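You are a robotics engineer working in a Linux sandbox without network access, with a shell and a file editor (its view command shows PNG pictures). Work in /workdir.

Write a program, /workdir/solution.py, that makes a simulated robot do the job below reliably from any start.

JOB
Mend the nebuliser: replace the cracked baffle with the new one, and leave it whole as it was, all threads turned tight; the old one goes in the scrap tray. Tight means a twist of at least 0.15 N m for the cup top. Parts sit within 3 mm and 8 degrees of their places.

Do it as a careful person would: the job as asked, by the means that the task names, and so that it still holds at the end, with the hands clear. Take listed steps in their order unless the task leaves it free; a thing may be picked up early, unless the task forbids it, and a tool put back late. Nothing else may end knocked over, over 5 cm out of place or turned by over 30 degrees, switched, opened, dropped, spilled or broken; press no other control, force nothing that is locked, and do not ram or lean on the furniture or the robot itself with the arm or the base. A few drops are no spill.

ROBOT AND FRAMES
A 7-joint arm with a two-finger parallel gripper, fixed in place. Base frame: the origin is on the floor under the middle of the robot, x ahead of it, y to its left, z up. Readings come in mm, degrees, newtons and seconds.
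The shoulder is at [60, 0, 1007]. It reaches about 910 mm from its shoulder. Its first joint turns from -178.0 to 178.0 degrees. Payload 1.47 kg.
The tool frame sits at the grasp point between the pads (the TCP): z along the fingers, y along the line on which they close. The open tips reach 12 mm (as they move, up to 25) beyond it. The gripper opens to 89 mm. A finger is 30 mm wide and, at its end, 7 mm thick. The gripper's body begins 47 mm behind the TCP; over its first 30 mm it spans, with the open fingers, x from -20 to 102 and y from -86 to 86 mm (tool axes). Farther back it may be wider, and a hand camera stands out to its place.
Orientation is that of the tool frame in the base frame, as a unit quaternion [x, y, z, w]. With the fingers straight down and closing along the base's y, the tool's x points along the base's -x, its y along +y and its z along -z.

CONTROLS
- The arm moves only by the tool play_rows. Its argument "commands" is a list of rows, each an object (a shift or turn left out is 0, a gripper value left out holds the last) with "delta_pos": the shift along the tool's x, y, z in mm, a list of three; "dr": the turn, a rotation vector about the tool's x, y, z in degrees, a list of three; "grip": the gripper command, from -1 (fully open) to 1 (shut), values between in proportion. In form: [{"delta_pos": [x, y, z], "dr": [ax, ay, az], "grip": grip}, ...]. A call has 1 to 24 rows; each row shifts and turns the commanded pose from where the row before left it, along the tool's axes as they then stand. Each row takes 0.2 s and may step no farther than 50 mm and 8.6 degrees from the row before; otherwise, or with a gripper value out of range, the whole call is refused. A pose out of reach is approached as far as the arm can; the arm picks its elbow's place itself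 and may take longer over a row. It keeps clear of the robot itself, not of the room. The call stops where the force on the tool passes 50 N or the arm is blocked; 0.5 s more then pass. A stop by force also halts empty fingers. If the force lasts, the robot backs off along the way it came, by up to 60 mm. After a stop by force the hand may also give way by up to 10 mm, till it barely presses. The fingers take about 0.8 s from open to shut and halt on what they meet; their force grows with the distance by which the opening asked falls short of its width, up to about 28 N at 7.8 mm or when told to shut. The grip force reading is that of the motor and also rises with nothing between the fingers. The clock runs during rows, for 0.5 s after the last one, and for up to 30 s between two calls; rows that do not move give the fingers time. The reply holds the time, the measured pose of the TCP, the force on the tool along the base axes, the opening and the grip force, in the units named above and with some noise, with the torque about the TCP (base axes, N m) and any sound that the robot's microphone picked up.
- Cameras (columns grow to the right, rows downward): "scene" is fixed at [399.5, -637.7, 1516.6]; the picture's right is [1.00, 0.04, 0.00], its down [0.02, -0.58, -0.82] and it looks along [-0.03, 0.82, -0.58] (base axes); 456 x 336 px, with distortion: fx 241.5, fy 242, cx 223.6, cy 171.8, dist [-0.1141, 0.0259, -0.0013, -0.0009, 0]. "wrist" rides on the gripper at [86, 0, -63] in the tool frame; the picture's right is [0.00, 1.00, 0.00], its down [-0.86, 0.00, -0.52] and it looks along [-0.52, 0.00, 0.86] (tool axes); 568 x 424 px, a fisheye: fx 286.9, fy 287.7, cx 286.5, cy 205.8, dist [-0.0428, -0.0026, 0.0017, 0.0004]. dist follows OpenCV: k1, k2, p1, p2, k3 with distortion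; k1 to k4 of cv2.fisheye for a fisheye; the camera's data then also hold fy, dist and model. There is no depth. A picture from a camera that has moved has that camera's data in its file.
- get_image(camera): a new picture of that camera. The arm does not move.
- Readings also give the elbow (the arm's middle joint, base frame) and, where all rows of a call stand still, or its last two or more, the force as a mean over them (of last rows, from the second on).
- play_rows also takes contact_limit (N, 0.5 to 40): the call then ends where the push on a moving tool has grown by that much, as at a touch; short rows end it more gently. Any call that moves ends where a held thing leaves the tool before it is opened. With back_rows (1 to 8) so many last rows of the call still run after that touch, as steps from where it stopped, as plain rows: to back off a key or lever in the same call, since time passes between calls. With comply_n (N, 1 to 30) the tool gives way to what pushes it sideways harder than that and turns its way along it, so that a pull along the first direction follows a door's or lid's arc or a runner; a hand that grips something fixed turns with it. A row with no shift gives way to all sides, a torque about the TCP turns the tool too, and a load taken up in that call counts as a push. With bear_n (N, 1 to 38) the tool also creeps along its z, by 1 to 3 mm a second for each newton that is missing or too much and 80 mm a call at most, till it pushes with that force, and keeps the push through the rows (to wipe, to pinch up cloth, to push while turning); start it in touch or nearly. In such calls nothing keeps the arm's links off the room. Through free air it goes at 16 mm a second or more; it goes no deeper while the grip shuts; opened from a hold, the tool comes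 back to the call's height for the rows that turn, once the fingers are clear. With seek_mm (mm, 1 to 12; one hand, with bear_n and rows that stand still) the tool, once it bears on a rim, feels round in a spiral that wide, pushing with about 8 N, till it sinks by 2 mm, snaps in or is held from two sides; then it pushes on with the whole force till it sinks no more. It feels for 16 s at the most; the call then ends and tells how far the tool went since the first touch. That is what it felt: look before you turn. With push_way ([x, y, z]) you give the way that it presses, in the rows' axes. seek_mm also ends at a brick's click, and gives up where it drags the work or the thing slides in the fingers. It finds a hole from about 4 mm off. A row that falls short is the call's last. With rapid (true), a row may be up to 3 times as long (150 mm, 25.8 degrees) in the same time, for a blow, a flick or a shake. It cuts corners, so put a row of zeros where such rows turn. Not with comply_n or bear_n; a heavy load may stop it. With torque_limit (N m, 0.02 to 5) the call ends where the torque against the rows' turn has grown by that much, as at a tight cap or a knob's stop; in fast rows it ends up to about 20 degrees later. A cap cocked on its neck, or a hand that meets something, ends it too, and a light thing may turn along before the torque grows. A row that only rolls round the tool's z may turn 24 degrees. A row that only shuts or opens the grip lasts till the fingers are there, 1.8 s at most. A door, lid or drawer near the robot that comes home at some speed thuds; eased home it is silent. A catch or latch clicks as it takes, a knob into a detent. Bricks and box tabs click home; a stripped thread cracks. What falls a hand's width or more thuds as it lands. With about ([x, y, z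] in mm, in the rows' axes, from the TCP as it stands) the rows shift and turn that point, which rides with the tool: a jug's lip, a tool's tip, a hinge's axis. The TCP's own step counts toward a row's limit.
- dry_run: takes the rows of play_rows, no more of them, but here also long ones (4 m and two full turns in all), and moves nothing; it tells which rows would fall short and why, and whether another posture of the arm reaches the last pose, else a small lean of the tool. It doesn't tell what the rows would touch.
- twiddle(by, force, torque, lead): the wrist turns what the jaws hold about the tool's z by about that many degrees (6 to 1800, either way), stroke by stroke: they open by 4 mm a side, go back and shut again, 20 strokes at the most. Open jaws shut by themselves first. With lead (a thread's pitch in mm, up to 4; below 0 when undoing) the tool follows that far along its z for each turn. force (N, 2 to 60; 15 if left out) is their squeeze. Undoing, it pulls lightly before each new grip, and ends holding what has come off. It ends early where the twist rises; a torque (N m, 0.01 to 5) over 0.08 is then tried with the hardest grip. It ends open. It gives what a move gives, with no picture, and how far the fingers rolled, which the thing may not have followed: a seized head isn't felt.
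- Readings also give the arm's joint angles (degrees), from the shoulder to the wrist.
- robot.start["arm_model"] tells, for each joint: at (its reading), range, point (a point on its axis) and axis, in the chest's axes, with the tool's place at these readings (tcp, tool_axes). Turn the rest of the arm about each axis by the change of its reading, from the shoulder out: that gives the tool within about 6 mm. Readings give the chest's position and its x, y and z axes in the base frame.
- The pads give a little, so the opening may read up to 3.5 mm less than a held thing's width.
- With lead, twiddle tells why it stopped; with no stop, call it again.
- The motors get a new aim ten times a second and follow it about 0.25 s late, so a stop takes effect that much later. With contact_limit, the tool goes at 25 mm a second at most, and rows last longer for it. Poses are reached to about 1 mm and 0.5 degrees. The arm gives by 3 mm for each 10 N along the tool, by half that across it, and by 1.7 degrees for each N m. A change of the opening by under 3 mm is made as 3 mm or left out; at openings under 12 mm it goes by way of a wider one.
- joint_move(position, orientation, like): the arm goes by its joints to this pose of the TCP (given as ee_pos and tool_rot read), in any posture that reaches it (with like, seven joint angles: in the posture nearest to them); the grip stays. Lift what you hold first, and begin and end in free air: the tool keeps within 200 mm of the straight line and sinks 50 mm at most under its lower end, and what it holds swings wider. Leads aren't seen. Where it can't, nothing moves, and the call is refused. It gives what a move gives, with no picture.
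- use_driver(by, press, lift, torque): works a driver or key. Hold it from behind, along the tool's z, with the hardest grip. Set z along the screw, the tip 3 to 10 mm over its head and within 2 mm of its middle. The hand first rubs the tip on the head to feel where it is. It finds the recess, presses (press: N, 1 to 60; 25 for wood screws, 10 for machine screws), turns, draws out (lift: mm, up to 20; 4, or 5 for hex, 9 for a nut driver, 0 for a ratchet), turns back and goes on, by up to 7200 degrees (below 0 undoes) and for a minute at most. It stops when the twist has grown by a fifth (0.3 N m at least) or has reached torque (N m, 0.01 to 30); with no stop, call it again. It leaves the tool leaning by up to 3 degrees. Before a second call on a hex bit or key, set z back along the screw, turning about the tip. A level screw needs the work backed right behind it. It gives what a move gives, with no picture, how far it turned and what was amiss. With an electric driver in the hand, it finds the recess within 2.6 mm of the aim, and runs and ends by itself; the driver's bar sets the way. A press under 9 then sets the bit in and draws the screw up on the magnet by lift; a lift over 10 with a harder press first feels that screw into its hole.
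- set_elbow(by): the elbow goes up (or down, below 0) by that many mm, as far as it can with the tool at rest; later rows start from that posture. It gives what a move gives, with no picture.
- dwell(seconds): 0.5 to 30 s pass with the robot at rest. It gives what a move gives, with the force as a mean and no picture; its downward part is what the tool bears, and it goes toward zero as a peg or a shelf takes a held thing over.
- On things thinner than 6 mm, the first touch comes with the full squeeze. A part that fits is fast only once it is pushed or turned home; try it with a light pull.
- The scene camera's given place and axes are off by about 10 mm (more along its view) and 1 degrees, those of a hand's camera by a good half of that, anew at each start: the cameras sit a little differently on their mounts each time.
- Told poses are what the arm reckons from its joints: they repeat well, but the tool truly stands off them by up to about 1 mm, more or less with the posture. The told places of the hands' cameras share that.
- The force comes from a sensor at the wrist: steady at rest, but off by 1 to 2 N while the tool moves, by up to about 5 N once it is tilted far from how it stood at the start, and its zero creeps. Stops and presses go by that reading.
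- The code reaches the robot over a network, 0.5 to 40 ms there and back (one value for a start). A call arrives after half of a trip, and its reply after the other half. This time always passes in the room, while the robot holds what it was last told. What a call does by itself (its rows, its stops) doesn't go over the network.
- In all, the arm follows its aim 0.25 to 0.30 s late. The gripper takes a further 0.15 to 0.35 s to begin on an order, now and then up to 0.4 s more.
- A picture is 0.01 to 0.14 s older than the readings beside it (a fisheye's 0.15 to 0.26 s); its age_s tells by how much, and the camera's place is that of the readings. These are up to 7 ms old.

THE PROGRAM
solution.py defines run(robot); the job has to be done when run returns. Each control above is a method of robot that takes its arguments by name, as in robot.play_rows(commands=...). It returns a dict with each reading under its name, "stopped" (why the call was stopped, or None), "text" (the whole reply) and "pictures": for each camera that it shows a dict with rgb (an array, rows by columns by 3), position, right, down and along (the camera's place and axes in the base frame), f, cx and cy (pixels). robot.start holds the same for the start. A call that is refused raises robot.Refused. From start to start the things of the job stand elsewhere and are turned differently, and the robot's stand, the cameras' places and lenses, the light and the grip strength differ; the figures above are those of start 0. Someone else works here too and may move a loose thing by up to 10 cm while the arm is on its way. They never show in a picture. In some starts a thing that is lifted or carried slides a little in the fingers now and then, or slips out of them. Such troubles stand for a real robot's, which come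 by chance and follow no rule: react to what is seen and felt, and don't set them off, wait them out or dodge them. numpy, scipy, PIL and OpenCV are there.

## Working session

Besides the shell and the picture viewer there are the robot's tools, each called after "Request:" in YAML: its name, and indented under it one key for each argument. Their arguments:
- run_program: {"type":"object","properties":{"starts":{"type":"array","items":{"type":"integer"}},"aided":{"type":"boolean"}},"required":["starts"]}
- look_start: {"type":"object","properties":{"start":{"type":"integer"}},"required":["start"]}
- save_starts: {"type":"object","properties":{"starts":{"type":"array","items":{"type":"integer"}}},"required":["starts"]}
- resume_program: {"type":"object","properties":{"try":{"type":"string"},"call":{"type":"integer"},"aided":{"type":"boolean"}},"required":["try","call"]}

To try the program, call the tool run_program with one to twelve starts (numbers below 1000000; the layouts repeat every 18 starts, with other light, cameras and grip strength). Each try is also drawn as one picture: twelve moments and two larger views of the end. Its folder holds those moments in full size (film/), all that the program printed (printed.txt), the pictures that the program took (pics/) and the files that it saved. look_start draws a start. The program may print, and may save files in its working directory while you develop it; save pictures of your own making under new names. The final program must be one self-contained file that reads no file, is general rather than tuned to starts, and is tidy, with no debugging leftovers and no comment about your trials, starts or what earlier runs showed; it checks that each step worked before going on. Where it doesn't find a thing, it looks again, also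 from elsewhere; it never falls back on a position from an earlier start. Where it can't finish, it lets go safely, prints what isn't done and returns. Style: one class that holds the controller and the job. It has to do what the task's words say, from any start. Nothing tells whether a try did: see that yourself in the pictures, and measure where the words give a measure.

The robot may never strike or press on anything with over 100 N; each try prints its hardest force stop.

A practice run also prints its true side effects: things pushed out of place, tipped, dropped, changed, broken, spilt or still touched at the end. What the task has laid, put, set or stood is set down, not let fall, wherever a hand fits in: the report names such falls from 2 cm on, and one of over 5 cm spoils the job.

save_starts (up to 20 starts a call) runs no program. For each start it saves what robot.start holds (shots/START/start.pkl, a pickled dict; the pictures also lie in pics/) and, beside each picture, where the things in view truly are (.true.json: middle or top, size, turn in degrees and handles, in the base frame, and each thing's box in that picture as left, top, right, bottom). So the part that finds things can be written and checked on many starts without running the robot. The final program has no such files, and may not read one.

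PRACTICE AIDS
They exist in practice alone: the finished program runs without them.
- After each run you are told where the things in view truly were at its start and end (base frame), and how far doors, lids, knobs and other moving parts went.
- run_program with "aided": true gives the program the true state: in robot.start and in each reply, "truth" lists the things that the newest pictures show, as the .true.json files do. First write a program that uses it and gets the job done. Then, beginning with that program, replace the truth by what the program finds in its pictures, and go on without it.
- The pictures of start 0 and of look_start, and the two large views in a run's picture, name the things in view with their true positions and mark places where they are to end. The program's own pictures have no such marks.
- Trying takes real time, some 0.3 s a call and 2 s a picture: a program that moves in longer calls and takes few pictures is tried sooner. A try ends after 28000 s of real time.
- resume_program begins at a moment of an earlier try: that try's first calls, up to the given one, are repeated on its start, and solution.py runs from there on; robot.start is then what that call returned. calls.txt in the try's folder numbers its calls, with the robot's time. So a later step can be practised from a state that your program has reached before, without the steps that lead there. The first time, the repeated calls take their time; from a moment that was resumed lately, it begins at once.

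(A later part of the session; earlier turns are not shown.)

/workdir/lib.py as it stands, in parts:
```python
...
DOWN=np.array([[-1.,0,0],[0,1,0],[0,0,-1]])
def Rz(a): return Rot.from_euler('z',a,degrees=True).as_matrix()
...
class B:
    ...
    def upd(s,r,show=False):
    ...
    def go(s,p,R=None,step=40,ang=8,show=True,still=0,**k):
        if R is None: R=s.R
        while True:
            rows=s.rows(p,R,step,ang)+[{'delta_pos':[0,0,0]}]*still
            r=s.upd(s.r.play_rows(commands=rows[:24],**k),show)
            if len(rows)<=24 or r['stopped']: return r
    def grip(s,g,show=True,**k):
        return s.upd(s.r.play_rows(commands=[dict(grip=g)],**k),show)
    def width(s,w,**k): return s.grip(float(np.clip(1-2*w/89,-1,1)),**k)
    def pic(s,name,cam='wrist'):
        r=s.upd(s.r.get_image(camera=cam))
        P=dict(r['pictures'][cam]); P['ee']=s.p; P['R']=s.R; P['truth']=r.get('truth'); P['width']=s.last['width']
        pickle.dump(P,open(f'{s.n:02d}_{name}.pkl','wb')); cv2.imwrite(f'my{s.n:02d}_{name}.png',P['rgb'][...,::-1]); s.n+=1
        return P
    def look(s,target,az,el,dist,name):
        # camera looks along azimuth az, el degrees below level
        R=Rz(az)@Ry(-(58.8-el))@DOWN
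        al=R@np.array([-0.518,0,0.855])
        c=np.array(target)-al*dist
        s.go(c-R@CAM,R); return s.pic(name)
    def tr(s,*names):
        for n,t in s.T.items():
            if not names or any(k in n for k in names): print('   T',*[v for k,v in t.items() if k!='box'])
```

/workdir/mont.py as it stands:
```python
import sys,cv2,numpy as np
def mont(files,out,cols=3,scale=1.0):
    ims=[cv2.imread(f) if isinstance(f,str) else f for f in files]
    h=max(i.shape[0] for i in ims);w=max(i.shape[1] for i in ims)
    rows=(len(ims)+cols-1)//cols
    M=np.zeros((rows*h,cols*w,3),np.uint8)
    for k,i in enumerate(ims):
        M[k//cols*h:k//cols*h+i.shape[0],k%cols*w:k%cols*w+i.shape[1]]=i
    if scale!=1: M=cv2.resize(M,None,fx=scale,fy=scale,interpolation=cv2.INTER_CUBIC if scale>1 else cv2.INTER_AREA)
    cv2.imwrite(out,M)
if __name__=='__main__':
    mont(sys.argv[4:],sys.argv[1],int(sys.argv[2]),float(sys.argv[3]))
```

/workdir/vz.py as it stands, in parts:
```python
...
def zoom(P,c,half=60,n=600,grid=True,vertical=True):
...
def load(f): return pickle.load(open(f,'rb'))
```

```bash
cd /workdir; d=$(ls -d runs/* | tail -1); head -24 $d/printed.txt; tail -1 $d/calls.txt
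```

```text
  t40 p[620.0, -70.2, 929.8] yaw 39.9 lean [0.2 0.1] F[-0.3, 0.1, -0.2] T[-0.02, -0.05, 0.0] w59.8 g0.0 j7 129.1 
  t41 p[620.2, -70.0, 929.8] yaw 39.9 lean [0.2 0.1] F[-0.3, 0.1, -0.3] T[0.0, -0.04, 0.0] w64.9 g0.1 j7 129.1 mean force: [-0.31, 0.01, -0.31]
  t43 p[619.4, -69.6, 874.6] yaw 40.1 lean [-0.3  0. ] F[0.1, 0.3, -0.1] T[-0.05, 0.02, 0.0] w64.9 g0.0 j7 128.1 
  t44 p[620.9, -70.6, 875.1] yaw 40.1 lean [-0.3  0. ] F[0.3, 0.7, -0.2] T[-0.11, 0.05, 0.0] w64.9 g0.0 j7 127.9 
  t46 p[620.4, -69.4, 876.5] yaw 40.2 lean [0.1 0. ] F[-1.2, 2.2, 2.4] T[0.0, 0.03, -0.02] w44.9 g27.3 j7 128.0 mean force: [-0.99, 1.39, 1.61]
  t47 p[620.4, -69.4, 876.6] yaw 41.5 lean [0.1 0. ] F[-1.3, 2.7, 2.3] T[-0.01, -0.02, -0.27] w44.9 g27.3 j7 126.8 
  t48 p[620.3, -69.4, 876.6] yaw 43.3 lean [0.1 0. ] F[-1.8, 3.1, 2.2] T[-0.02, -0.06, -0.28] w44.9 g27.6 j7 125.0 
  t48 p[620.3, -69.3, 876.6] yaw 45.6 lean [0.1 0. ] F[-1.5, 3.4, 2.4] T[-0.07, -0.03, -0.29] w44.9 g27.4 j7 122.9 
  t49 p[620.3, -69.3, 876.6] yaw 47.4 lean [0.2 0.2] F[-1.5, 3.2, 2.5] T[-0.06, -0.06, -0.27] w44.5 g27.7 j7 121.1 
  t50 p[620.3, -69.3, 876.6] yaw 49.4 lean [0.1 0. ] F[-1.0, 2.4, 2.3] T[0.2, 0.02, -0.21] w44.5 g27.1 j7 119.2 
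  t51 p[620.3, -69.3, 876.7] yaw 51.7 lean [0.1 0. ] F[-1.4, 2.9, 2.6] T[-0.04, -0.04, -0.22] w44.5 g27.5 j7 117.0 
  t52 p[620.0, -69.1, 876.8] yaw 71.9 lean [0.1 0.1] F[-1.5, 1.8, 3.0] T[0.06, -0.03, -0.04] w44.5 g27.4 j7 97.8 
   T loan nebuliser [609.0, -37.0, 797.0] [180.0, 130.0, 114.0] -73.0 0 [740.0, 854.0]
   T cup top [620.0, -70.0, 868.0] [45.0, 45.0, 46.0] -41.0 0 [845.0, 891.0]
  t52 p[619.7, -69.2, 876.9] yaw 92.1 lean [-0.   0.2] F[-4.2, 2.7, 4.0] T[-0.01, -0.08, -0.03] w44.5 g27.7 j7 78.6 
  t54 p[619.4, -69.3, 877.1] yaw 111.8 lean [-0.   0.2] F[-4.4, 2.6, 3.4] T[-0.01, -0.08, -0.02] w44.5 g27.1 j7 59.9 
  t54 p[619.2, -69.4, 877.2] yaw 132.1 lean [-0.1  0. ] F[-4.9, 2.9, 3.6] T[0.15, -0.08, -0.03] w44.5 g27.5 j7 40.4 
   T loan nebuliser [609.0, -37.0, 797.0] [180.0, 130.0, 114.0] -73.0 0 [740.0, 854.0]
   T cup top [620.0, -70.0, 869.0] [45.0, 45.0, 46.0] 19.0 0 [846.0, 892.0]
  t56 p[619.0, -69.6, 877.4] yaw 151.9 lean [-0.1  0.1] F[-4.7, 2.3, 3.9] T[0.0, -0.13, -0.04] w44.5 g27.6 j7 21.5 
  t56 p[618.9, -69.8, 877.6] yaw 171.9 lean [-0.1  0. ] F[-3.7, 2.2, 3.5] T[0.13, -0.03, -0.02] w44.5 g27.2 j7 2.6 
  t58 p[618.9, -70.1, 877.8] yaw -168.0 lean [-0.1  0.1] F[-2.8, 0.8, 2.2] T[0.0, -0.02, -0.01] w44.5 g26.9 j7 -16.0 
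   T loan nebuliser [609.0, -37.0, 797.0] [180.0, 130.0, 114.0] -73.0 0 [740.0, 854.0]
   T cup top [620.0, -70.0, 869.0] [45.0, 45.0, 46.0] 79.0 0 [846.0, 892.0]
73 66.6 s get_image
```

```bash
cd /workdir; cat > e3.py <<'E'
def run(robot):
    b=B(robot); b.pic('s')
    c=np.array(b.T['cup top']['centre']); yaw=b.T['cup top']['yaw']
    tot=292; off=False
    for k in range(3):
        b.width(62)
        b.upd(robot.play_rows(commands=[{'dr':[0,0,20]}]*15),True)
        b.grip(1)
        b.upd(robot.play_rows(commands=[{'delta_pos':[0,0,-(b.last['ft_force'][2]+4)*0.35]}]),True)
        for i in range(15):
            b.upd(robot.play_rows(commands=[{'dr':[0,0,-10],'delta_pos':[0,0,-3/36]}]*2)); tot+=20
            print(tot,b.p,b.last['ft_force'],b.last['ft_torque'][2],b.last.get('heard',''))
            if b.last['ft_force'][2]>-0.8: off=True;break
        if off: break
    b.pic('t'); b.tr('cup','loan')
    R=b.R
    b.go(b.p+[0,0,15],R,step=2,contact_limit=4); b.pic('t'); 
    b.go(b.p+[0,0,45],R,step=5,contact_limit=4); b.pic('t'); 
    R=Rz(197)@DOWN
    b.go(b.p+[0,0,20],R); b.pic('t'); b.tr('cup','baffle','chim','ins','sle')
    b.go([570,170,960],R); b.go([570,170,790],R); b.go([570,170,760],R,step=2,contact_limit=3); b.pic('d')
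    b.width(70); b.go([570,170,960],R); b.go([c[0],c[1],930],R); b.pic('o'); b.tr('cup','baffle','chim','ins','sle'); print(b.T.keys())
    b.look([c[0],c[1],860],100,25,180,'side')
    b.go([c[0],c[1],930],R)
E
cat lib.py e3.py > solution.py
```

```text
(no output)
```

Request:
resume_program:
  try: "005_start0"
  call: 73
  aided: true

```text
start 0: the program ran to its end; ended at 129 s after 49 calls; force stops 0; side effects: none; picture: runs/006_start0/film.png
truly, at the start (base frame, mm): loan nebuliser middle [608.0, -31.0, 797.0], turned -73.0 degrees; new baffle middle [686.0, 165.0, 764.0], turned -97.0 degrees; cup top middle [619.0, -65.0, 868.0], turned -73.0 degrees; mouthpiece middle [607.0, -68.0, 898.0], turned -73.0 degrees; scrap tray inside top [738.0, -240.0, 744.0], turned -107.0 degrees
truly, at the end (base frame, mm): loan nebuliser middle [610.0, -37.0, 797.0], turned -73.0 degrees; new baffle middle [686.0, 165.0, 764.0], turned -97.0 degrees; spray guard middle [621.0, -70.0, 853.0], turned -72.0 degrees; cup top middle [569.0, 170.0, 763.0], turned -35.0 degrees; mouthpiece middle [507.0, -220.0, 759.0], turned -73.0 degrees; cracked baffle middle [620.0, -70.0, 852.0], turned -73.0 degrees; scrap tray inside top [738.0, -240.0, 744.0], turned -107.0 degrees; scrap tray middle [738.0, -240.0, 755.0], turned -107.0 degrees; white spares tray middle [686.0, 165.0, 744.0], turned -97.0 degrees; nebuliser leaflet middle [988.0, 40.0, 873.0], turned -86.0 degrees
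0.5, -0.8, -5.8] -0.02 
732 [620.8 -70.  888.3] [-0.1, 0.5, 0.0] 0.01 
   T loan nebuliser [610.0, -37.0, 797.0] [180.0, 130.0, 114.0] -73.0 0 [740.0, 854.0]
   T cup top [621.0, -70.0, 876.0] [45.0, 45.0, 46.0] -60.0 0 [853.0, 899.0]
  t106 p[620.1, -69.9, 903.7] yaw 172.0 lean [ 0.1 -0.1] F[-0.4, -0.3, -0.4] T[0.04, -0.05, 0.0] w44.5 g28.0 j7 1.7 
  t108 p[620.1, -70.0, 948.1] yaw 172.0 lean [ 0.1 -0.1] F[-0.5, 0.2, -0.1] T[-0.04, -0.06, -0.01] w44.5 g27.6 j7 1.6 
  t110 p[620.0, -69.9, 968.6] yaw -163.1 lean [ 0.1 -0.2] F[0.0, 0.6, 0.1] T[-0.09, 0.0, 0.0] w44.5 g27.8 j7 -22.7 
   T new baffle [686.0, 165.0, 764.0] [24.0, 24.0, 40.0] -97.0 0 [744.0, 784.0]
   T cup top [620.0, -70.0, 956.0] [45.0, 45.0, 46.0] -35.0 1 [933.0, 979.0]
   T scrap tray inside [738.0, -240.0, 744.0] [124.0, 94.0] -107.0
   T cracked baffle [620.0, -70.0, 852.0] [24.0, 24.0, 40.0] -73.0 0 [832.0, 872.0]
  t112 p[569.2, 169.8, 961.1] yaw -162.9 lean [0.1 0.2] F[-0.2, 0.0, -0.5] T[-0.01, -0.05, 0.0] w44.5 g27.6 j7 3.7 
  t113 p[569.8, 170.2, 790.2] yaw -162.8 lean [-0.1 -0.2] F[-0.1, 0.9, -0.1] T[-0.14, 0.0, 0.0] w44.5 g27.9 j7 8.4 
  t116 p[569.4, 170.1, 775.5] yaw -162.9 lean [-0.2 -0.3] F[-0.2, 0.1, 0.4] T[-0.03, -0.02, 0.0] w44.5 g27.2 j7 8.9 stopped in row 10: the force on the tool changed by as much as was asked; the commanded pose now lies on the row's line, as far along as the tool got
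  t117 p[569.4, 170.1, 775.6] yaw -162.9 lean [-0.2 -0.3] F[-0.3, 0.1, 0.0] T[-0.01, -0.04, 0.0] w69.7 g0.0 j7 8.9 mean force: [-0.25, 0.11, -0.01]
  t119 p[569.2, 169.1, 959.1] yaw -163.4 lean [-0.   0.2] F[-0.3, 0.1, -1.0] T[-0.02, -0.03, -0.01] w69.7 g0.1 j7 4.6 
  t122 p[621.1, -69.2, 930.9] yaw -163.1 lean [0.1 0.2] F[-0.4, 0.3, -0.1] T[-0.04, -0.05, 0.0] w69.7 g0.1 j7 -22.3 
   T new baffle [686.0, 165.0, 764.0] [24.0, 24.0, 40.0] -97.0 0 [744.0, 784.0]
   T cup top [569.0, 170.0, 763.0] [45.0, 45.0, 46.0] -35.0 0 [740.0, 786.0]
   T scrap tray inside [738.0, -240.0, 744.0] [124.0, 94.0] -107.0
   T cracked baffle [620.0, -70.0, 852.0] [24.0, 24.0, 40.0] -73.0 0 [832.0, 872.0]
dict_keys(['loan nebuliser', 'new baffle', 'cup top', 'mouthpiece', 'scrap tray inside', 'scrap tray', 'white spares tray', 'nebuliser leaflet', 'spray guard', 'cracked baffle'])
  t126 p[630.5, -126.4, 931.9] yaw 100.2 lean [-5.5 31.2] F[-0.2, 0.2, -0.1] T[-0.02, -0.02, -0.02] w69.7 g0.1 j7 50.9 
  t129 p[619.6, -69.5, 929.6] yaw -162.9 lean [0.1 0.1] F[-0.1, -0.3, 0.0] T[0.05, -0.02, 0.0] w69.7 g0.0 j7 -22.8
```

```bash
cd /workdir; d=$(ls -d runs/* | tail -1); head -24 $d/printed.txt; tail -1 $d/calls.txt;  python3 mont.py pics/a.png 3 1 $d/my0[2-9]*.png
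```

```text
  t68 p[620.5, -70.1, 879.0] yaw -28.0 lean [ 0.1 -0.1] F[-0.5, 0.0, -0.1] T[0.0, -0.07, 0.0] w61.5 g0.0 j7 -148.5 mean force: [-0.73, 0.07, -0.35]
  t72 p[620.4, -69.6, 881.1] yaw 31.7 lean [ 0.1 -0.2] F[-0.5, -0.1, -0.2] T[0.0, -0.07, 0.01] w61.5 g0.1 j7 136.1 
  t74 p[620.2, -69.7, 881.3] yaw 32.0 lean [ 0.  -0.1] F[-0.5, 0.3, -0.4] T[-0.07, -0.08, 0.03] w44.5 g27.7 j7 135.7 mean force: [-0.53, 0.32, -0.19]
  t74 p[620.2, -69.7, 881.3] yaw 32.0 lean [ 0.  -0.1] F[0.3, 0.2, -2.3] T[-0.07, -0.1, 0.02] w44.5 g27.5 j7 135.8 
312 [620.1 -69.6 881.4] [0.2, 0.4, -2.7] -0.04 
332 [620.  -69.6 881.6] [-0.4, 0.2, -2.9] -0.01 
352 [619.9 -69.6 881.7] [-3.6, 0.3, -2.4] -0.03 
372 [619.8 -69.6 881.9] [-3.5, 0.5, -2.3] -0.04 
392 [619.7 -69.7 882. ] [-3.5, -0.4, -2.5] -0.02 
412 [619.7 -69.8 882.2] [-3.3, 0.5, -2.7] -0.04 
432 [620.  -70.  882.5] [-0.8, -0.1, -3.2] -0.01 
452 [620.  -70.1 882.6] [-0.3, 0.0, -2.8] -0.01 
472 [620.1 -70.2 882.8] [-0.3, -0.2, -3.0] -0.03 
492 [620.2 -70.3 883. ] [-0.2, 0.0, -2.5] -0.01 
512 [620.6 -70.2 883. ] [-0.3, 0.2, -3.0] -0.04 
532 [620.6 -70.2 883.2] [0.3, 0.1, -5.3] -0.01 
552 [620.8 -70.2 883.4] [0.7, 0.5, -5.5] -0.01 
572 [620.6 -70.4 883.9] [-0.6, -0.5, -5.4] 0.0 
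592 [620.7 -70.3 884. ] [-0.5, 0.5, -5.7] 0.0 
  t91 p[620.8, -70.3, 884.1] yaw -28.1 lean [-0.  -0.1] F[-0.4, 0.2, 0.1] T[-0.03, -0.06, 0.0] w61.5 g0.0 j7 -149.3 mean force: [-0.72, 0.22, -0.12]
  t94 p[620.6, -69.2, 885.2] yaw 31.8 lean [ 0.1 -0.4] F[-0.6, 0.5, 0.1] T[-0.06, -0.09, 0.0] w61.5 g0.1 j7 135.8 
  t96 p[620.6, -69.9, 885.4] yaw 31.9 lean [ 0.1 -0.4] F[-0.5, 0.0, 0.1] T[0.0, -0.08, 0.01] w44.5 g27.0 j7 135.8 mean force: [-0.58, 0.06, 0.08]
  t97 p[620.6, -69.9, 885.4] yaw 31.9 lean [ 0.1 -0.4] F[0.2, 0.0, -2.2] T[-0.04, -0.11, -0.02] w44.5 g27.2 j7 135.8 
612 [620.6 -69.8 885.5] [0.7, 0.2, -5.1] -0.02 
122 128.8 s play_rows
```

View /workdir/pics/a.png

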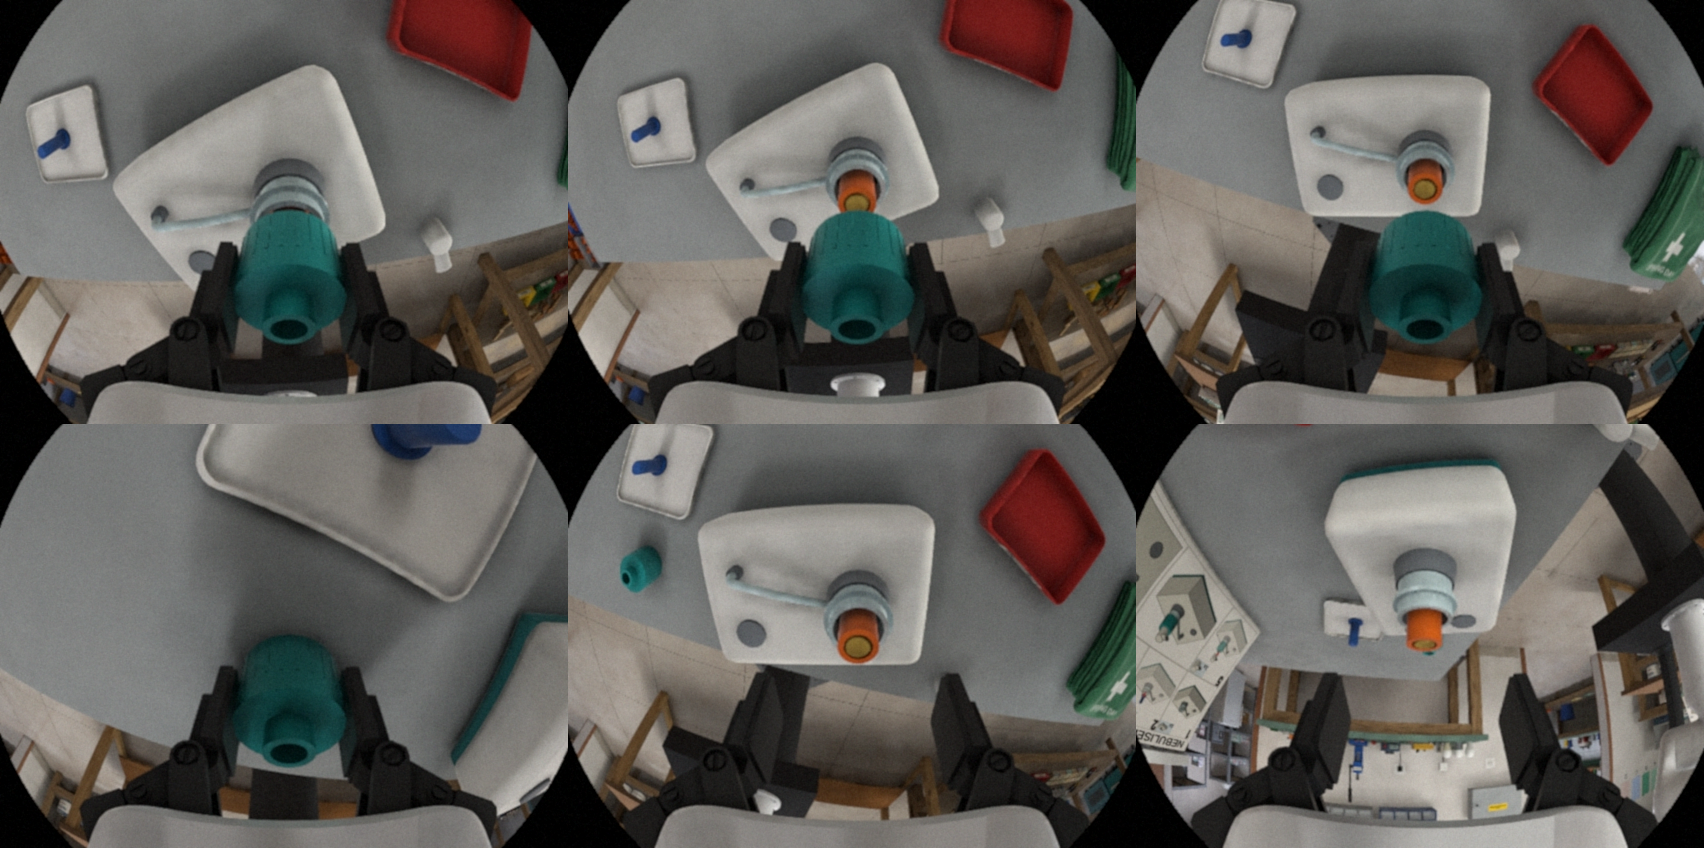

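```bash
cd /workdir; cat > e3.py <<'E'
def run(robot):
    b=B(robot); b.pic('s'); b.tr('guard','baffle')
    c=np.array([620.5,-70])
    R=Rz(197)@DOWN
    b.width(42)
    b.go([*c,890],R,step=10); b.go([*c,882],R,step=2,contact_limit=3); b.grip(1); b.pic('g')
    for i in range(8):
        b.upd(robot.play_rows(commands=[{'delta_pos':[0,0,-1.5]}]),True)
    b.go([*c,940],R,step=5,contact_limit=4); b.go([*c,960],R); b.pic('t');  b.tr('guard','baffle','loan')
    b.go([570,270,960],R); b.go([570,270,800],R); b.go([570,270,760],R,step=2,contact_limit=3); b.pic('d')
    b.width(42); b.go([570,270,960],R); b.go([*c,930],R); b.pic('o'); b.tr('guard','baffle')
    b.look([c[0],c[1],860],100,25,180,'side')
    b.go([*c,930],R)
    b.go([*c,890],R,step=10); b.go([*c,882],R,step=2,contact_limit=3); b.grip(1); b.pic('g')
    for i in range(8):
        b.upd(robot.play_rows(commands=[{'delta_pos':[0,0,-1.5]}]),True)
    b.go([*c,940],R,step=5,contact_limit=4); b.pic('t');  b.tr('guard','baffle','loan')
    b.go([738,-240,940],R); b.go([738,-240,805],R); b.go([738,-240,770],R,step=2,contact_limit=3); b.width(35); b.pic('d')
    b.go([738,-240,940],R)
    b.go([c[0]-70,c[1]-20,930],R); b.pic('seat')
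    b.go([*c,900],R); b.pic('seat')
    b.go([*c,930],R)
    b.look([c[0],c[1],860],100,25,180,'side')
    b.go([*c,930],R)
E
cat lib.py e3.py > solution.py
```

```text
(no output)
```

Request:
resume_program:
  try: "006_start0"
  call: 122
  aided: true

```text
start 0: the program ran to its end; ended at 201 s after 56 calls; force stops 0; side effects: none; picture: runs/007_start0/film.png
truly, at the start (base frame, mm): loan nebuliser middle [608.0, -31.0, 797.0], turned -73.0 degrees; new baffle middle [686.0, 165.0, 764.0], turned -97.0 degrees; cup top middle [619.0, -65.0, 868.0], turned -73.0 degrees; mouthpiece middle [607.0, -68.0, 898.0], turned -73.0 degrees; scrap tray inside top [738.0, -240.0, 744.0], turned -107.0 degrees
truly, at the end (base frame, mm): loan nebuliser middle [610.0, -37.0, 797.0], turned -73.0 degrees; new baffle middle [686.0, 165.0, 764.0], turned -97.0 degrees; spray guard middle [570.0, 271.0, 761.0], turned -72.0 degrees; cup top middle [569.0, 170.0, 763.0], turned -35.0 degrees; mouthpiece middle [507.0, -220.0, 759.0], turned -73.0 degrees; cracked baffle middle [570.0, 271.0, 760.0], turned -72.0 degrees; scrap tray inside top [738.0, -240.0, 744.0], turned -107.0 degrees; scrap tray middle [738.0, -240.0, 755.0], turned -107.0 degrees; white spares tray middle [686.0, 165.0, 744.0], turned -97.0 degrees; nebuliser leaflet middle [988.0, 40.0, 873.0], turned -86.0 degrees
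22.1 
  t172 p[620.2, -70.4, 888.1] yaw -163.6 lean [-0.4  0.1] F[-0.1, -0.1, -0.1] T[0.01, -0.02, 0.0] w0.0 g21.7 j7 -22.1 
  t173 p[620.1, -70.4, 890.4] yaw -163.6 lean [-0.4  0.1] F[-0.1, 0.3, -0.4] T[-0.06, -0.01, 0.0] w0.0 g21.4 j7 -22.1 
  t174 p[620.0, -70.4, 891.2] yaw -163.6 lean [-0.4  0.2] F[-0.2, 0.3, -0.4] T[-0.05, -0.03, 0.0] w0.0 g21.5 j7 -22.1 
  t174 p[620.8, -70.6, 893.2] yaw -163.6 lean [-0.2  0.1] F[0.1, 0.5, 0.0] T[-0.08, 0.01, 0.0] w0.0 g21.7 j7 -22.1 
  t175 p[620.2, -70.2, 894.7] yaw -163.6 lean [-0.4  0.2] F[-0.2, 0.4, 0.1] T[-0.06, -0.03, -0.01] w0.0 g21.1 j7 -22.2 
  t178 p[620.0, -70.5, 939.4] yaw -162.5 lean [ 0.3 -0.3] F[-0.4, 0.0, -0.1] T[0.0, -0.06, 0.0] w0.0 g21.5 j7 -23.0 
   T loan nebuliser [610.0, -37.0, 797.0] [180.0, 130.0, 114.0] -73.0 0 [740.0, 854.0]
   T new baffle [686.0, 165.0, 764.0] [24.0, 24.0, 40.0] -97.0 0 [744.0, 784.0]
   T spray guard [570.0, 271.0, 761.0] [23.0, 23.0, 37.0] -72.0 0 [743.0, 780.0]
   T cracked baffle [570.0, 271.0, 760.0] [24.0, 24.0, 40.0] -72.0 0 [740.0, 780.0]
  t180 p[722.8, -220.6, 938.0] yaw -163.3 lean [-0.2  0.1] F[0.4, 0.2, -0.7] T[-0.03, 0.05, 0.0] w0.0 g21.8 j7 -34.7 out of reach, approached as far as the arm can: row 6 (row 6: the arm is stretched; short by 25.0 mm and 0.0 degrees)
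  t181 p[739.0, -240.3, 806.3] yaw -162.8 lean [-0.3  0.2] F[-0.3, 0.1, -0.3] T[-0.01, -0.04, 0.0] w0.0 g21.5 j7 -36.4 
  t186 p[738.8, -240.1, 770.2] yaw -162.8 lean [0.3 0.2] F[-0.2, 0.1, 0.0] T[-0.02, -0.03, 0.0] w0.0 g21.6 j7 -36.4 
  t187 p[738.8, -240.0, 770.3] yaw -162.8 lean [ 0.3 -0.3] F[-0.2, 0.4, -0.2] T[-0.06, -0.03, 0.0] w34.7 g0.1 j7 -36.2 mean force: [-0.18, 0.24, -0.09]
  t189 p[736.8, -239.6, 858.1] yaw -163.3 lean [0.1 0. ] F[-0.2, 0.1, -0.2] T[-0.01, -0.03, 0.0] w34.7 g0.0 j7 -36.0 out of reach, approached as far as the arm can: row 3 (row 3: the arm is stretched; short by 12.0 mm and 0.0 degrees)
  t192 p[550.4, -90.8, 931.3] yaw -162.9 lean [ 0.2 -0.1] F[0.0, 0.2, -0.1] T[-0.02, 0.0, 0.0] w34.7 g0.0 j7 -27.3 
  t194 p[619.7, -70.3, 899.8] yaw -163.0 lean [-0.2 -0. ] F[-0.4, 0.1, 0.0] T[-0.01, -0.06, 0.01] w34.7 g0.1 j7 -23.0 
  t194 p[619.7, -69.1, 930.9] yaw -163.0 lean [ 0.1 -0.1] F[-0.7, 0.5, -0.5] T[-0.07, -0.09, 0.01] w34.7 g0.0 j7 -23.0 
  t198 p[631.5, -126.6, 931.6] yaw 100.1 lean [-5.3 31.5] F[-0.1, 0.1, 0.0] T[-0.01, -0.03, -0.01] w34.7 g0.0 j7 50.3 
  t201 p[619.7, -69.6, 929.8] yaw -162.9 lean [-0.5  0. ] F[-0.2, -0.3, -0.4] T[0.06, -0.03, 0.0] w34.7 g0.0 j7 -23.3
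```

```bash
cd /workdir; d=$(ls -d runs/* | tail -1); head -38 $d/printed.txt | cut -c1-150; tail -1 $d/calls.txt; python3 - <<E
from vz import *
import glob
fs=sorted(glob.glob('$d/*.pkl')); print(fs)
ims=[zoom(load(glob.glob('runs/006*/*side.pkl')[0]),[620.5,-70,850],45,450)]
for f in fs:
    P=load(f)
    if 'side' in f: ims.append(zoom(P,[620.5,-70,850],45,450))
    elif '_d.' in f or '_t.' in f: ims.append(zoom(P,P['ee']-[0,0,30],45,450,False,False))
    elif '_g.' not in f: ims.append(zoom(P,[620.5,-70,850],45,450,False,False))
mont(ims,'pics/a.png',4)
E
```

```text
   T new baffle [686.0, 165.0, 764.0] [24.0, 24.0, 40.0] -97.0 0 [744.0, 784.0]
   T spray guard [621.0, -70.0, 853.0] [23.0, 23.0, 37.0] -72.0 0 [835.0, 872.0]
   T cracked baffle [620.0, -70.0, 852.0] [24.0, 24.0, 40.0] -73.0 0 [832.0, 872.0]
  t130 p[619.7, -69.8, 929.8] yaw -162.9 lean [0.1 0.1] F[-0.3, -0.1, -0.1] T[0.03, -0.05, 0.0] w41.5 g0.0 j7 -22.8 mean force: [-0.22, -0.11, 0.02]
  t132 p[620.1, -69.7, 889.8] yaw -162.9 lean [0.1 0.1] F[-0.3, 0.2, 0.3] T[-0.03, -0.05, 0.0] w41.5 g0.1 j7 -22.6 
  t133 p[620.9, -70.4, 881.3] yaw -162.9 lean [-0.4 -0.4] F[-0.4, 0.5, -0.5] T[-0.07, -0.06, 0.0] w41.5 g0.0 j7 -22.0 
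  t135 p[620.7, -70.1, 882.1] yaw -163.3 lean [-0.4 -0.4] F[-0.5, 0.3, -0.2] T[-0.05, -0.09, 0.0] w22.8 g27.8 j7 -21.6 mean force: [-0.55, 0.25, -0.34
  t136 p[620.4, -70.1, 883.1] yaw -163.3 lean [-0.4 -0.3] F[-0.3, 0.2, -0.4] T[-0.03, -0.04, 0.0] w22.8 g27.7 j7 -21.7 
  t136 p[621.1, -70.2, 885.0] yaw -163.3 lean [-0.4 -0.4] F[-0.3, 0.2, -0.6] T[-0.05, -0.02, 0.0] w22.8 g28.0 j7 -21.6 
  t137 p[621.1, -70.1, 886.9] yaw -163.3 lean [-0.4 -0.4] F[-0.1, -0.3, -0.3] T[0.03, 0.03, 0.0] w22.8 g27.7 j7 -21.7 
  t138 p[620.9, -70.2, 887.9] yaw -163.3 lean [-0.4 -0.3] F[-0.2, -0.3, -0.4] T[0.05, 0.01, -0.01] w22.8 g28.1 j7 -21.7 
  t138 p[621.0, -70.1, 889.0] yaw -163.3 lean [-0.4 -0.4] F[-0.2, 0.0, -0.4] T[-0.01, -0.01, 0.0] w22.8 g27.8 j7 -21.7 
  t139 p[620.8, -70.2, 891.3] yaw -163.3 lean [-0.4 -0.3] F[-0.3, -0.2, -0.5] T[0.02, -0.03, 0.01] w22.8 g27.9 j7 -21.7 
  t140 p[621.1, -70.0, 892.1] yaw -163.3 lean [-0.4 -0.3] F[-0.2, 0.0, -0.5] T[0.0, -0.02, 0.0] w22.8 g27.7 j7 -21.7 
  t141 p[620.5, -70.2, 893.8] yaw -163.3 lean [-0.4 -0.3] F[0.0, -0.2, -0.2] T[0.02, 0.01, -0.01] w22.8 g27.9 j7 -21.8 
  t143 p[620.8, -70.2, 939.7] yaw -162.9 lean [0.1 0.1] F[0.0, 0.3, -0.4] T[-0.04, 0.0, -0.01] w22.8 g27.5 j7 -23.0 
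  t144 p[620.1, -70.4, 959.5] yaw -162.9 lean [-0.   0.2] F[-0.5, 0.7, -0.2] T[-0.1, -0.07, 0.0] w22.8 g28.1 j7 -23.1 
   T loan nebuliser [610.0, -37.0, 797.0] [180.0, 130.0, 114.0] -73.0 0 [740.0, 854.0]
   T new baffle [686.0, 165.0, 764.0] [24.0, 24.0, 40.0] -97.0 0 [744.0, 784.0]
   T spray guard [621.0, -70.0, 931.0] [23.0, 23.0, 37.0] -72.0 1 [912.0, 950.0]
   T cracked baffle [620.0, -70.0, 929.0] [24.0, 24.0, 40.0] -72.0 2 [909.0, 950.0]
  t147 p[571.5, 268.9, 959.7] yaw -163.3 lean [ 0.4 -0.2] F[-0.2, 0.2, -0.1] T[-0.03, -0.02, 0.0] w22.8 g28.1 j7 15.6 
  t150 p[569.5, 271.5, 800.2] yaw -162.9 lean [-0.1 -0.2] F[-0.3, 0.3, -0.3] T[-0.03, -0.04, -0.01] w22.8 g27.6 j7 19.1 
  t152 p[570.0, 270.9, 790.0] yaw -162.9 lean [-0.1 -0.2] F[0.0, 0.5, 0.7] T[-0.06, 0.0, 0.0] w22.8 g28.1 j7 19.2 stopped in row 8: the force on the t
  t153 p[570.0, 270.9, 790.0] yaw -162.9 lean [-0.1 -0.2] F[-0.1, 0.5, 0.4] T[-0.08, 0.0, 0.0] w42.2 g0.0 j7 19.2 mean force: [-0.11, 0.48, 0.33]
  t154 p[569.8, 268.7, 960.0] yaw -162.9 lean [-0.2  0.3] F[0.1, 0.4, 0.0] T[-0.07, 0.02, -0.01] w42.2 g0.0 j7 15.2 
  t158 p[619.0, -67.7, 930.3] yaw -163.1 lean [ 0.2 -0.3] F[-0.3, 0.4, -0.1] T[-0.06, -0.05, 0.0] w42.2 g0.1 j7 -21.9 
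   T new baffle [686.0, 165.0, 764.0] [24.0, 24.0, 40.0] -97.0 0 [744.0, 784.0]
   T spray guard [570.0, 271.0, 761.0] [23.0, 23.0, 37.0] -72.0 0 [743.0, 780.0]
   T cracked baffle [570.0, 271.0, 760.0] [24.0, 24.0, 40.0] -72.0 0 [740.0, 780.0]
  t162 p[630.5, -127.7, 931.0] yaw 99.7 lean [-5.6 31.8] F[-0.2, 0.4, -0.1] T[-0.04, -0.04, -0.02] w42.2 g0.1 j7 51.1 
  t165 p[620.5, -69.3, 930.2] yaw -162.8 lean [ 0.2 -0.3] F[-0.1, 0.4, -0.6] T[-0.05, -0.02, 0.0] w42.2 g0.0 j7 -22.5 
  t166 p[620.4, -69.8, 889.4] yaw -163.0 lean [0.2 0.1] F[-0.4, 0.2, -0.1] T[-0.03, -0.06, 0.01] w42.2 g0.0 j7 -22.6 
  t168 p[620.4, -70.6, 882.2] yaw -163.6 lean [-0.2  0.1] F[-0.4, 0.3, -0.3] T[-0.04, -0.07, 0.0] w42.2 g0.1 j7 -22.1 
  t169 p[620.2, -70.4, 882.6] yaw -163.6 lean [-0.4  0.2] F[-0.4, 0.5, -0.2] T[-0.08, -0.06, 0.0] w0.0 g21.3 j7 -22.1 mean force: [-0.31, 0.43, -0.14]
  t170 p[620.3, -70.5, 883.7] yaw -163.6 lean [-0.4  0.1] F[-0.1, 0.2, -0.3] T[-0.04, -0.02, 0.0] w0.0 g21.0 j7 -22.1 
  t171 p[620.2, -70.6, 886.1] yaw -163.6 lean [-0.2  0.1] F[-0.1, 0.3, -0.3] T[-0.04, -0.02, 0.02] w0.0 g21.4 j7 -22.1 
  t171 p[620.1, -70.4, 887.1] yaw -163.6 lean [-0.4  0.2] F[-0.1, 0.2, -0.2] T[-0.03, -0.02, 0.0] w0.0 g21.1 j7 -22.1 
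178 200.9 s play_rows
['runs/007_start0/00_s.pkl', 'runs/007_start0/01_g.pkl', 'runs/007_start0/02_t.pkl', 'runs/007_start0/03_d.pkl', 'runs/007_start0/04_o.pkl', 'runs/007_start0/05_side.pkl', 'runs/007_start0/06_g.pkl', 'runs/007_start0/07_t.pkl', 'runs/007_start0/08_d.pkl', 'runs/007_start0/09_seat.pkl', 'runs/007_start0/10_seat.pkl', 'runs/007_start0/11_side.pkl']
```

View /workdir/pics/a.png

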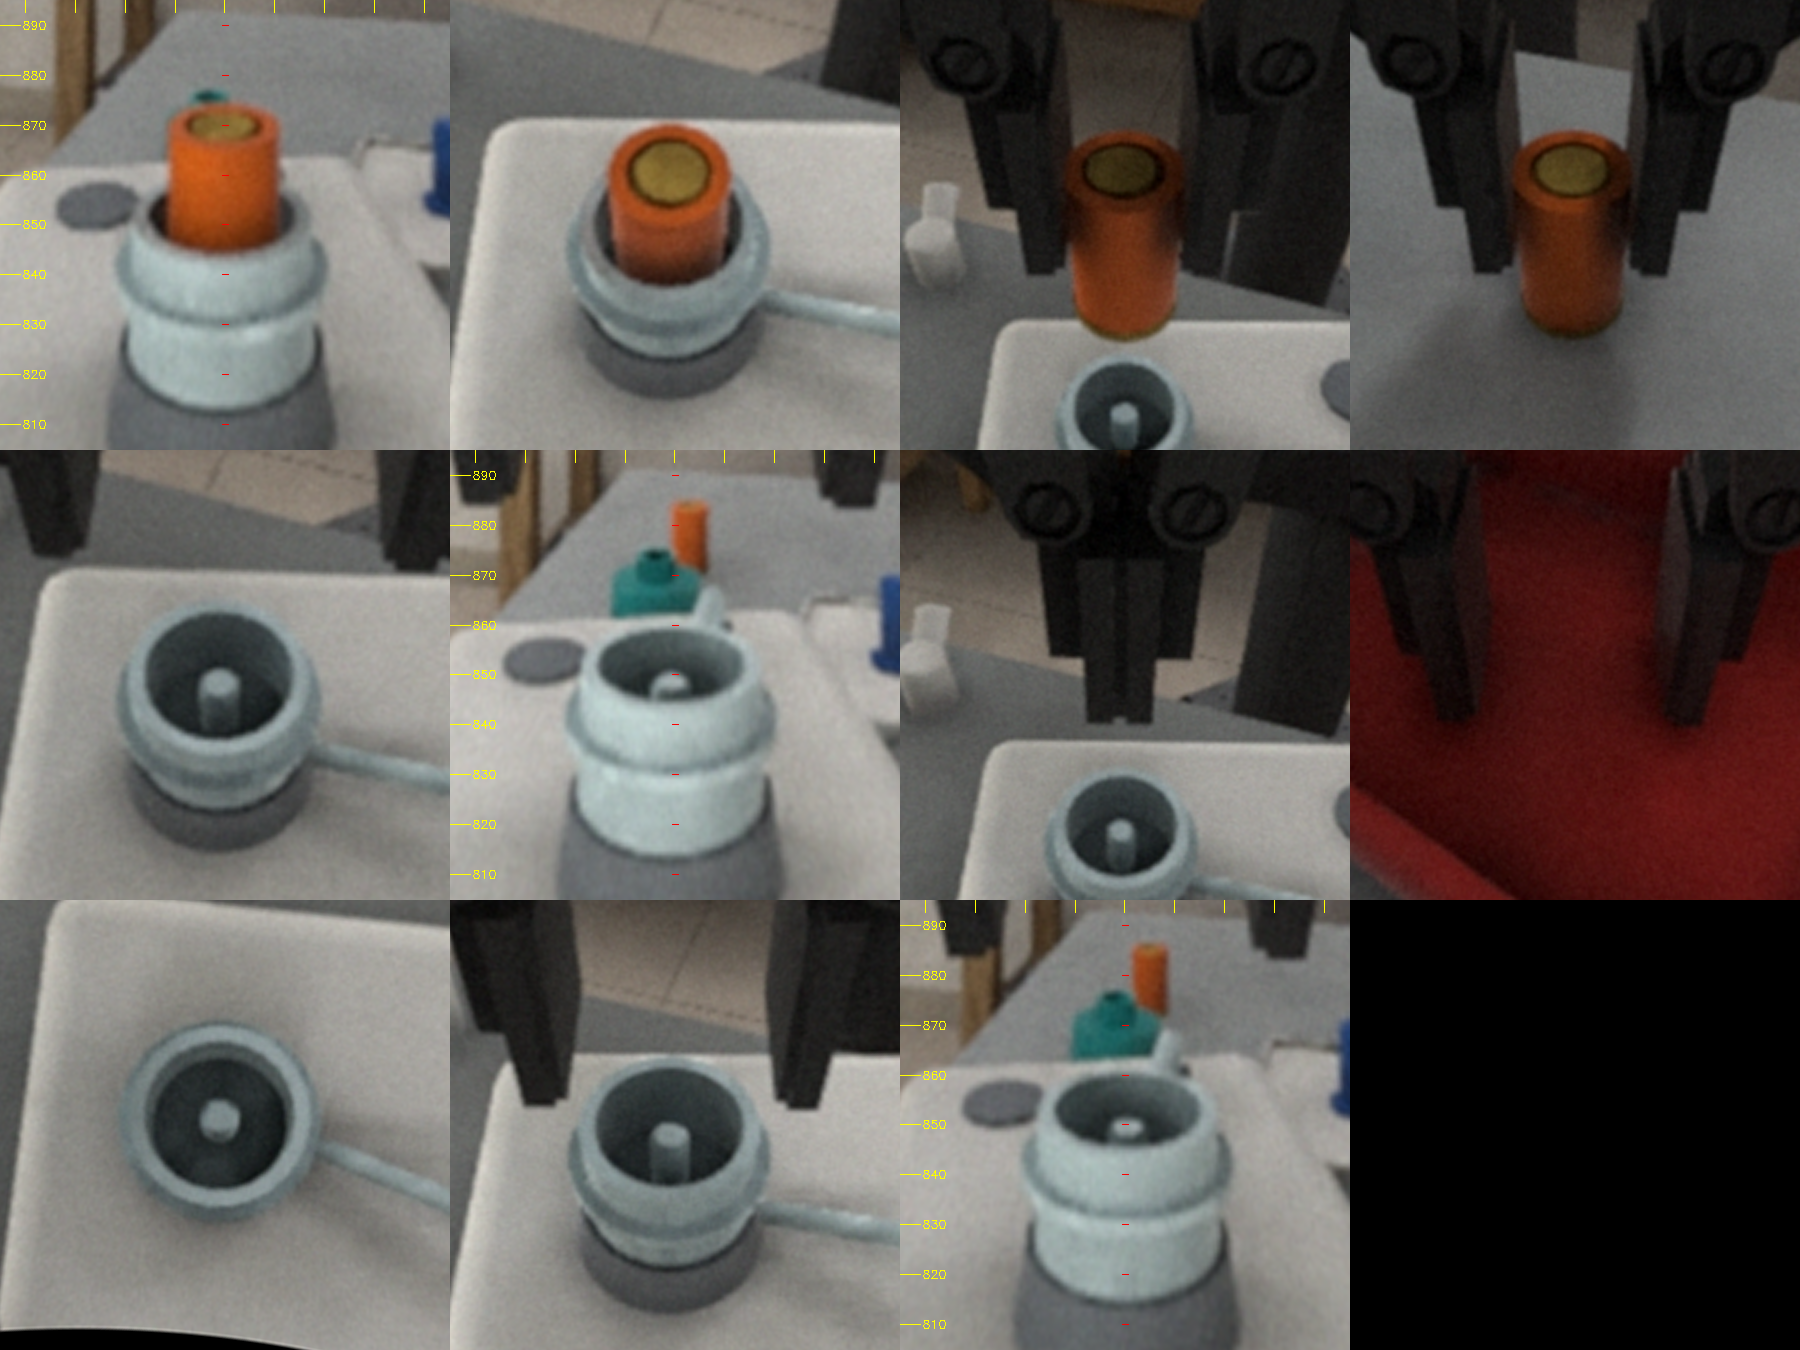

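```bash
cd /workdir; cat > e3.py <<'E'
def run(robot):
    b=B(robot)
    R=Rz(197)@DOWN
    c=[570,271]
    b.go([*c,930],R,show=False); b.width(42,show=False); b.go([*c,830],R,show=False); b.pic('s'); b.tr('guard','crack')
    for k,(w,z) in enumerate([(0,790),(21.5,790),(22.5,790),(0,798),(0,775)]):
        c=b.T['spray guard']['centre'][:2]
        b.go([*c,z],R,step=5,show=False); b.width(w)
        b.go([*c,z+12],R,step=2); b.pic('t'); b.tr('guard','crack')
        b.go([*c,z-2],R,step=2,contact_limit=3,show=False); b.width(42,show=False);b.go([*c,820],R,show=False); b.pic('s')
E
cat lib.py e3.py > solution.py
```

```text
(no output)
```

Request:
resume_program:
  try: "007_start0"
  call: 178
  aided: true

```text
start 0: the program ran to its end; ended at 256 s after 44 calls; force stops 0; side effects: none; picture: runs/008_start0/film.png
truly, at the start (base frame, mm): loan nebuliser middle [608.0, -31.0, 797.0], turned -73.0 degrees; new baffle middle [686.0, 165.0, 764.0], turned -97.0 degrees; cup top middle [619.0, -65.0, 868.0], turned -73.0 degrees; mouthpiece middle [607.0, -68.0, 898.0], turned -73.0 degrees; scrap tray inside top [738.0, -240.0, 744.0], turned -107.0 degrees
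truly, at the end (base frame, mm): loan nebuliser middle [610.0, -37.0, 797.0], turned -73.0 degrees; new baffle middle [686.0, 165.0, 764.0], turned -97.0 degrees; spray guard middle [569.0, 271.0, 761.0], turned -73.0 degrees; cup top middle [569.0, 170.0, 763.0], turned -35.0 degrees; mouthpiece middle [507.0, -220.0, 759.0], turned -73.0 degrees; cracked baffle middle [569.0, 270.0, 760.0], turned -73.0 degrees; scrap tray inside top [738.0, -240.0, 744.0], turned -107.0 degrees; white spares tray middle [686.0, 165.0, 744.0], turned -97.0 degrees
   T spray guard [570.0, 271.0, 761.0] [23.0, 23.0, 37.0] -72.0 0 [743.0, 780.0]
   T cracked baffle [570.0, 271.0, 760.0] [24.0, 24.0, 40.0] -72.0 0 [740.0, 780.0]
  t210 p[569.9, 271.1, 791.0] yaw -162.8 lean [ 0.2 -0.1] F[-0.3, 0.0, 0.6] T[0.01, -0.03, 0.0] w22.8 g27.7 j7 17.2 mean force: [-0.42, 0.09, 0.37]
  t212 p[570.7, 271.9, 801.5] yaw -163.2 lean [-0.3  0.4] F[-0.5, -0.3, -0.8] T[0.04, -0.07, -0.01] w22.8 g27.8 j7 16.8 
   T spray guard [570.0, 272.0, 772.0] [23.0, 23.0, 37.0] -72.0 1 [753.0, 791.0]
   T cracked baffle [570.0, 271.0, 760.0] [24.0, 24.0, 40.0] -72.0 0 [740.0, 780.0]
  t220 p[570.3, 270.5, 790.5] yaw -162.8 lean [0. 0.] F[-0.4, -0.2, 0.3] T[0.04, -0.1, 0.0] w22.8 g17.7 j7 16.8 mean force: [-0.53, -0.4, 0.19]
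  t222 p[569.9, 271.3, 802.1] yaw -163.2 lean [0. 0.] F[-0.4, -0.4, -0.3] T[0.05, -0.05, 0.0] w22.8 g18.4 j7 17.2 
   T spray guard [571.0, 271.0, 773.0] [23.0, 23.0, 37.0] -73.0 0 [755.0, 792.0]
   T cracked baffle [570.0, 272.0, 772.0] [24.0, 24.0, 40.0] -73.0 0 [751.0, 792.0]
  t230 p[571.1, 271.7, 790.5] yaw -163.2 lean [-0.2 -0. ] F[-0.2, 0.1, -0.2] T[-0.01, -0.02, 0.01] w22.8 g1.8 j7 17.2 mean force: [-0.2, 0.07, -0.22]
  t232 p[571.3, 272.9, 801.8] yaw -162.9 lean [ 0.1 -0.1] F[-0.4, 0.6, -0.4] T[-0.09, -0.07, 0.01] w22.8 g2.0 j7 17.0 
   T spray guard [571.0, 272.0, 773.0] [23.0, 23.0, 37.0] -73.0 0 [754.0, 791.0]
   T cracked baffle [571.0, 272.0, 760.0] [24.0, 24.0, 40.0] -73.0 0 [740.0, 780.0]
  t239 p[570.5, 272.5, 799.0] yaw -162.9 lean [-0.1  0.5] F[0.0, 0.0, -0.2] T[0.0, 0.0, 0.0] w22.8 g28.2 j7 16.5 mean force: [-0.15, 0.13, -0.22]
  t241 p[570.4, 272.2, 810.5] yaw -162.9 lean [ 0.  -0.1] F[-0.3, 0.3, -0.6] T[-0.04, -0.05, 0.0] w22.8 g27.8 j7 16.8 
   T spray guard [570.0, 272.0, 773.0] [23.0, 23.0, 37.0] -73.0 0 [754.0, 791.0]
   T cracked baffle [570.0, 272.0, 760.0] [24.0, 24.0, 40.0] -73.0 0 [740.0, 780.0]
  t249 p[569.1, 271.1, 775.7] yaw -162.9 lean [0.3 0.3] F[-0.1, 0.6, -0.1] T[-0.09, -0.02, 0.0] w22.8 g28.2 j7 17.1 mean force: [-0.23, 0.63, -0.19]
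  t251 p[569.6, 271.5, 787.3] yaw -162.9 lean [-0.2 -0.1] F[-0.2, -0.3, -0.3] T[0.05, -0.02, 0.0] w22.8 g27.6 j7 17.0 
   T spray guard [570.0, 271.0, 773.0] [23.0, 23.0, 37.0] -73.0 1 [754.0, 792.0]
   T cracked baffle [569.0, 271.0, 760.0] [24.0, 24.0, 40.0] -73.0 0 [740.0, 780.0]
```

```bash
cd /workdir; cat >> lib.py <<'E'
    def fine(s,p,R,tol=0.25,n=8,log=False):
        es=[]
        for i in range(n):
            e=np.array(p)-s.p; es.append(round(float(np.linalg.norm(e[:2])),1))
            if np.linalg.norm(e[:2])<tol and abs(e[2])<1.5: break
            if np.linalg.norm(e)>3: s.go(p,R,step=10,show=False)
            else:
                if abs(e[2])<1: e[2]=0
                s.upd(s.r.play_rows(commands=[dict(delta_pos=(s.R.T@e*0.7).tolist())]))
        if log: print('fine',es)
    def down(s,d,lim=3,step=2,show=True,**k):
        n=int(np.ceil(abs(d)/step))
        return s.upd(s.r.play_rows(commands=[dict(delta_pos=(s.R.T@[0,0,-d/n]).tolist())]*n,contact_limit=lim,**k),show)
E
cat > e3.py <<'E'
def run(robot):
    b=B(robot)
    R=Rz(197)@DOWN
    c=[686,165]
    b.go([*c,930],R,show=False); b.width(42,show=False); b.go([*c,830],R,show=False); b.pic('s')
    b.fine([*c,794],R,log=True); b.grip(1); b.go([*c,930],R,show=False); b.pic('h'); b.tr('new')
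    c=np.array([620.3,-70])
    b.go([*c,930],R,show=False)
    for o in [(0,0),(0.7,0),(-0.7,0),(1.3,0),(-1.3,0),(0,0.7),(0,-0.7),(0,1.3),(0,-1.3),(2,0),(0,2),(0,0)]:
        b.fine([*(c+o),908],R,log=True); print(o,b.p)
        b.down(29)
        p=b.p
        b.down(-(908-p[2]),lim=15,show=False)
    b.fine([*c,908],R,log=True); b.down(29); b.down(4,lim=10,step=1); b.pic('in'); b.tr('new','loan'); b.width(35); b.go([*c,930],R); b.pic('in'); b.tr('new')
E
cat lib.py e3.py > solution.py
```

```text
(no output)
```

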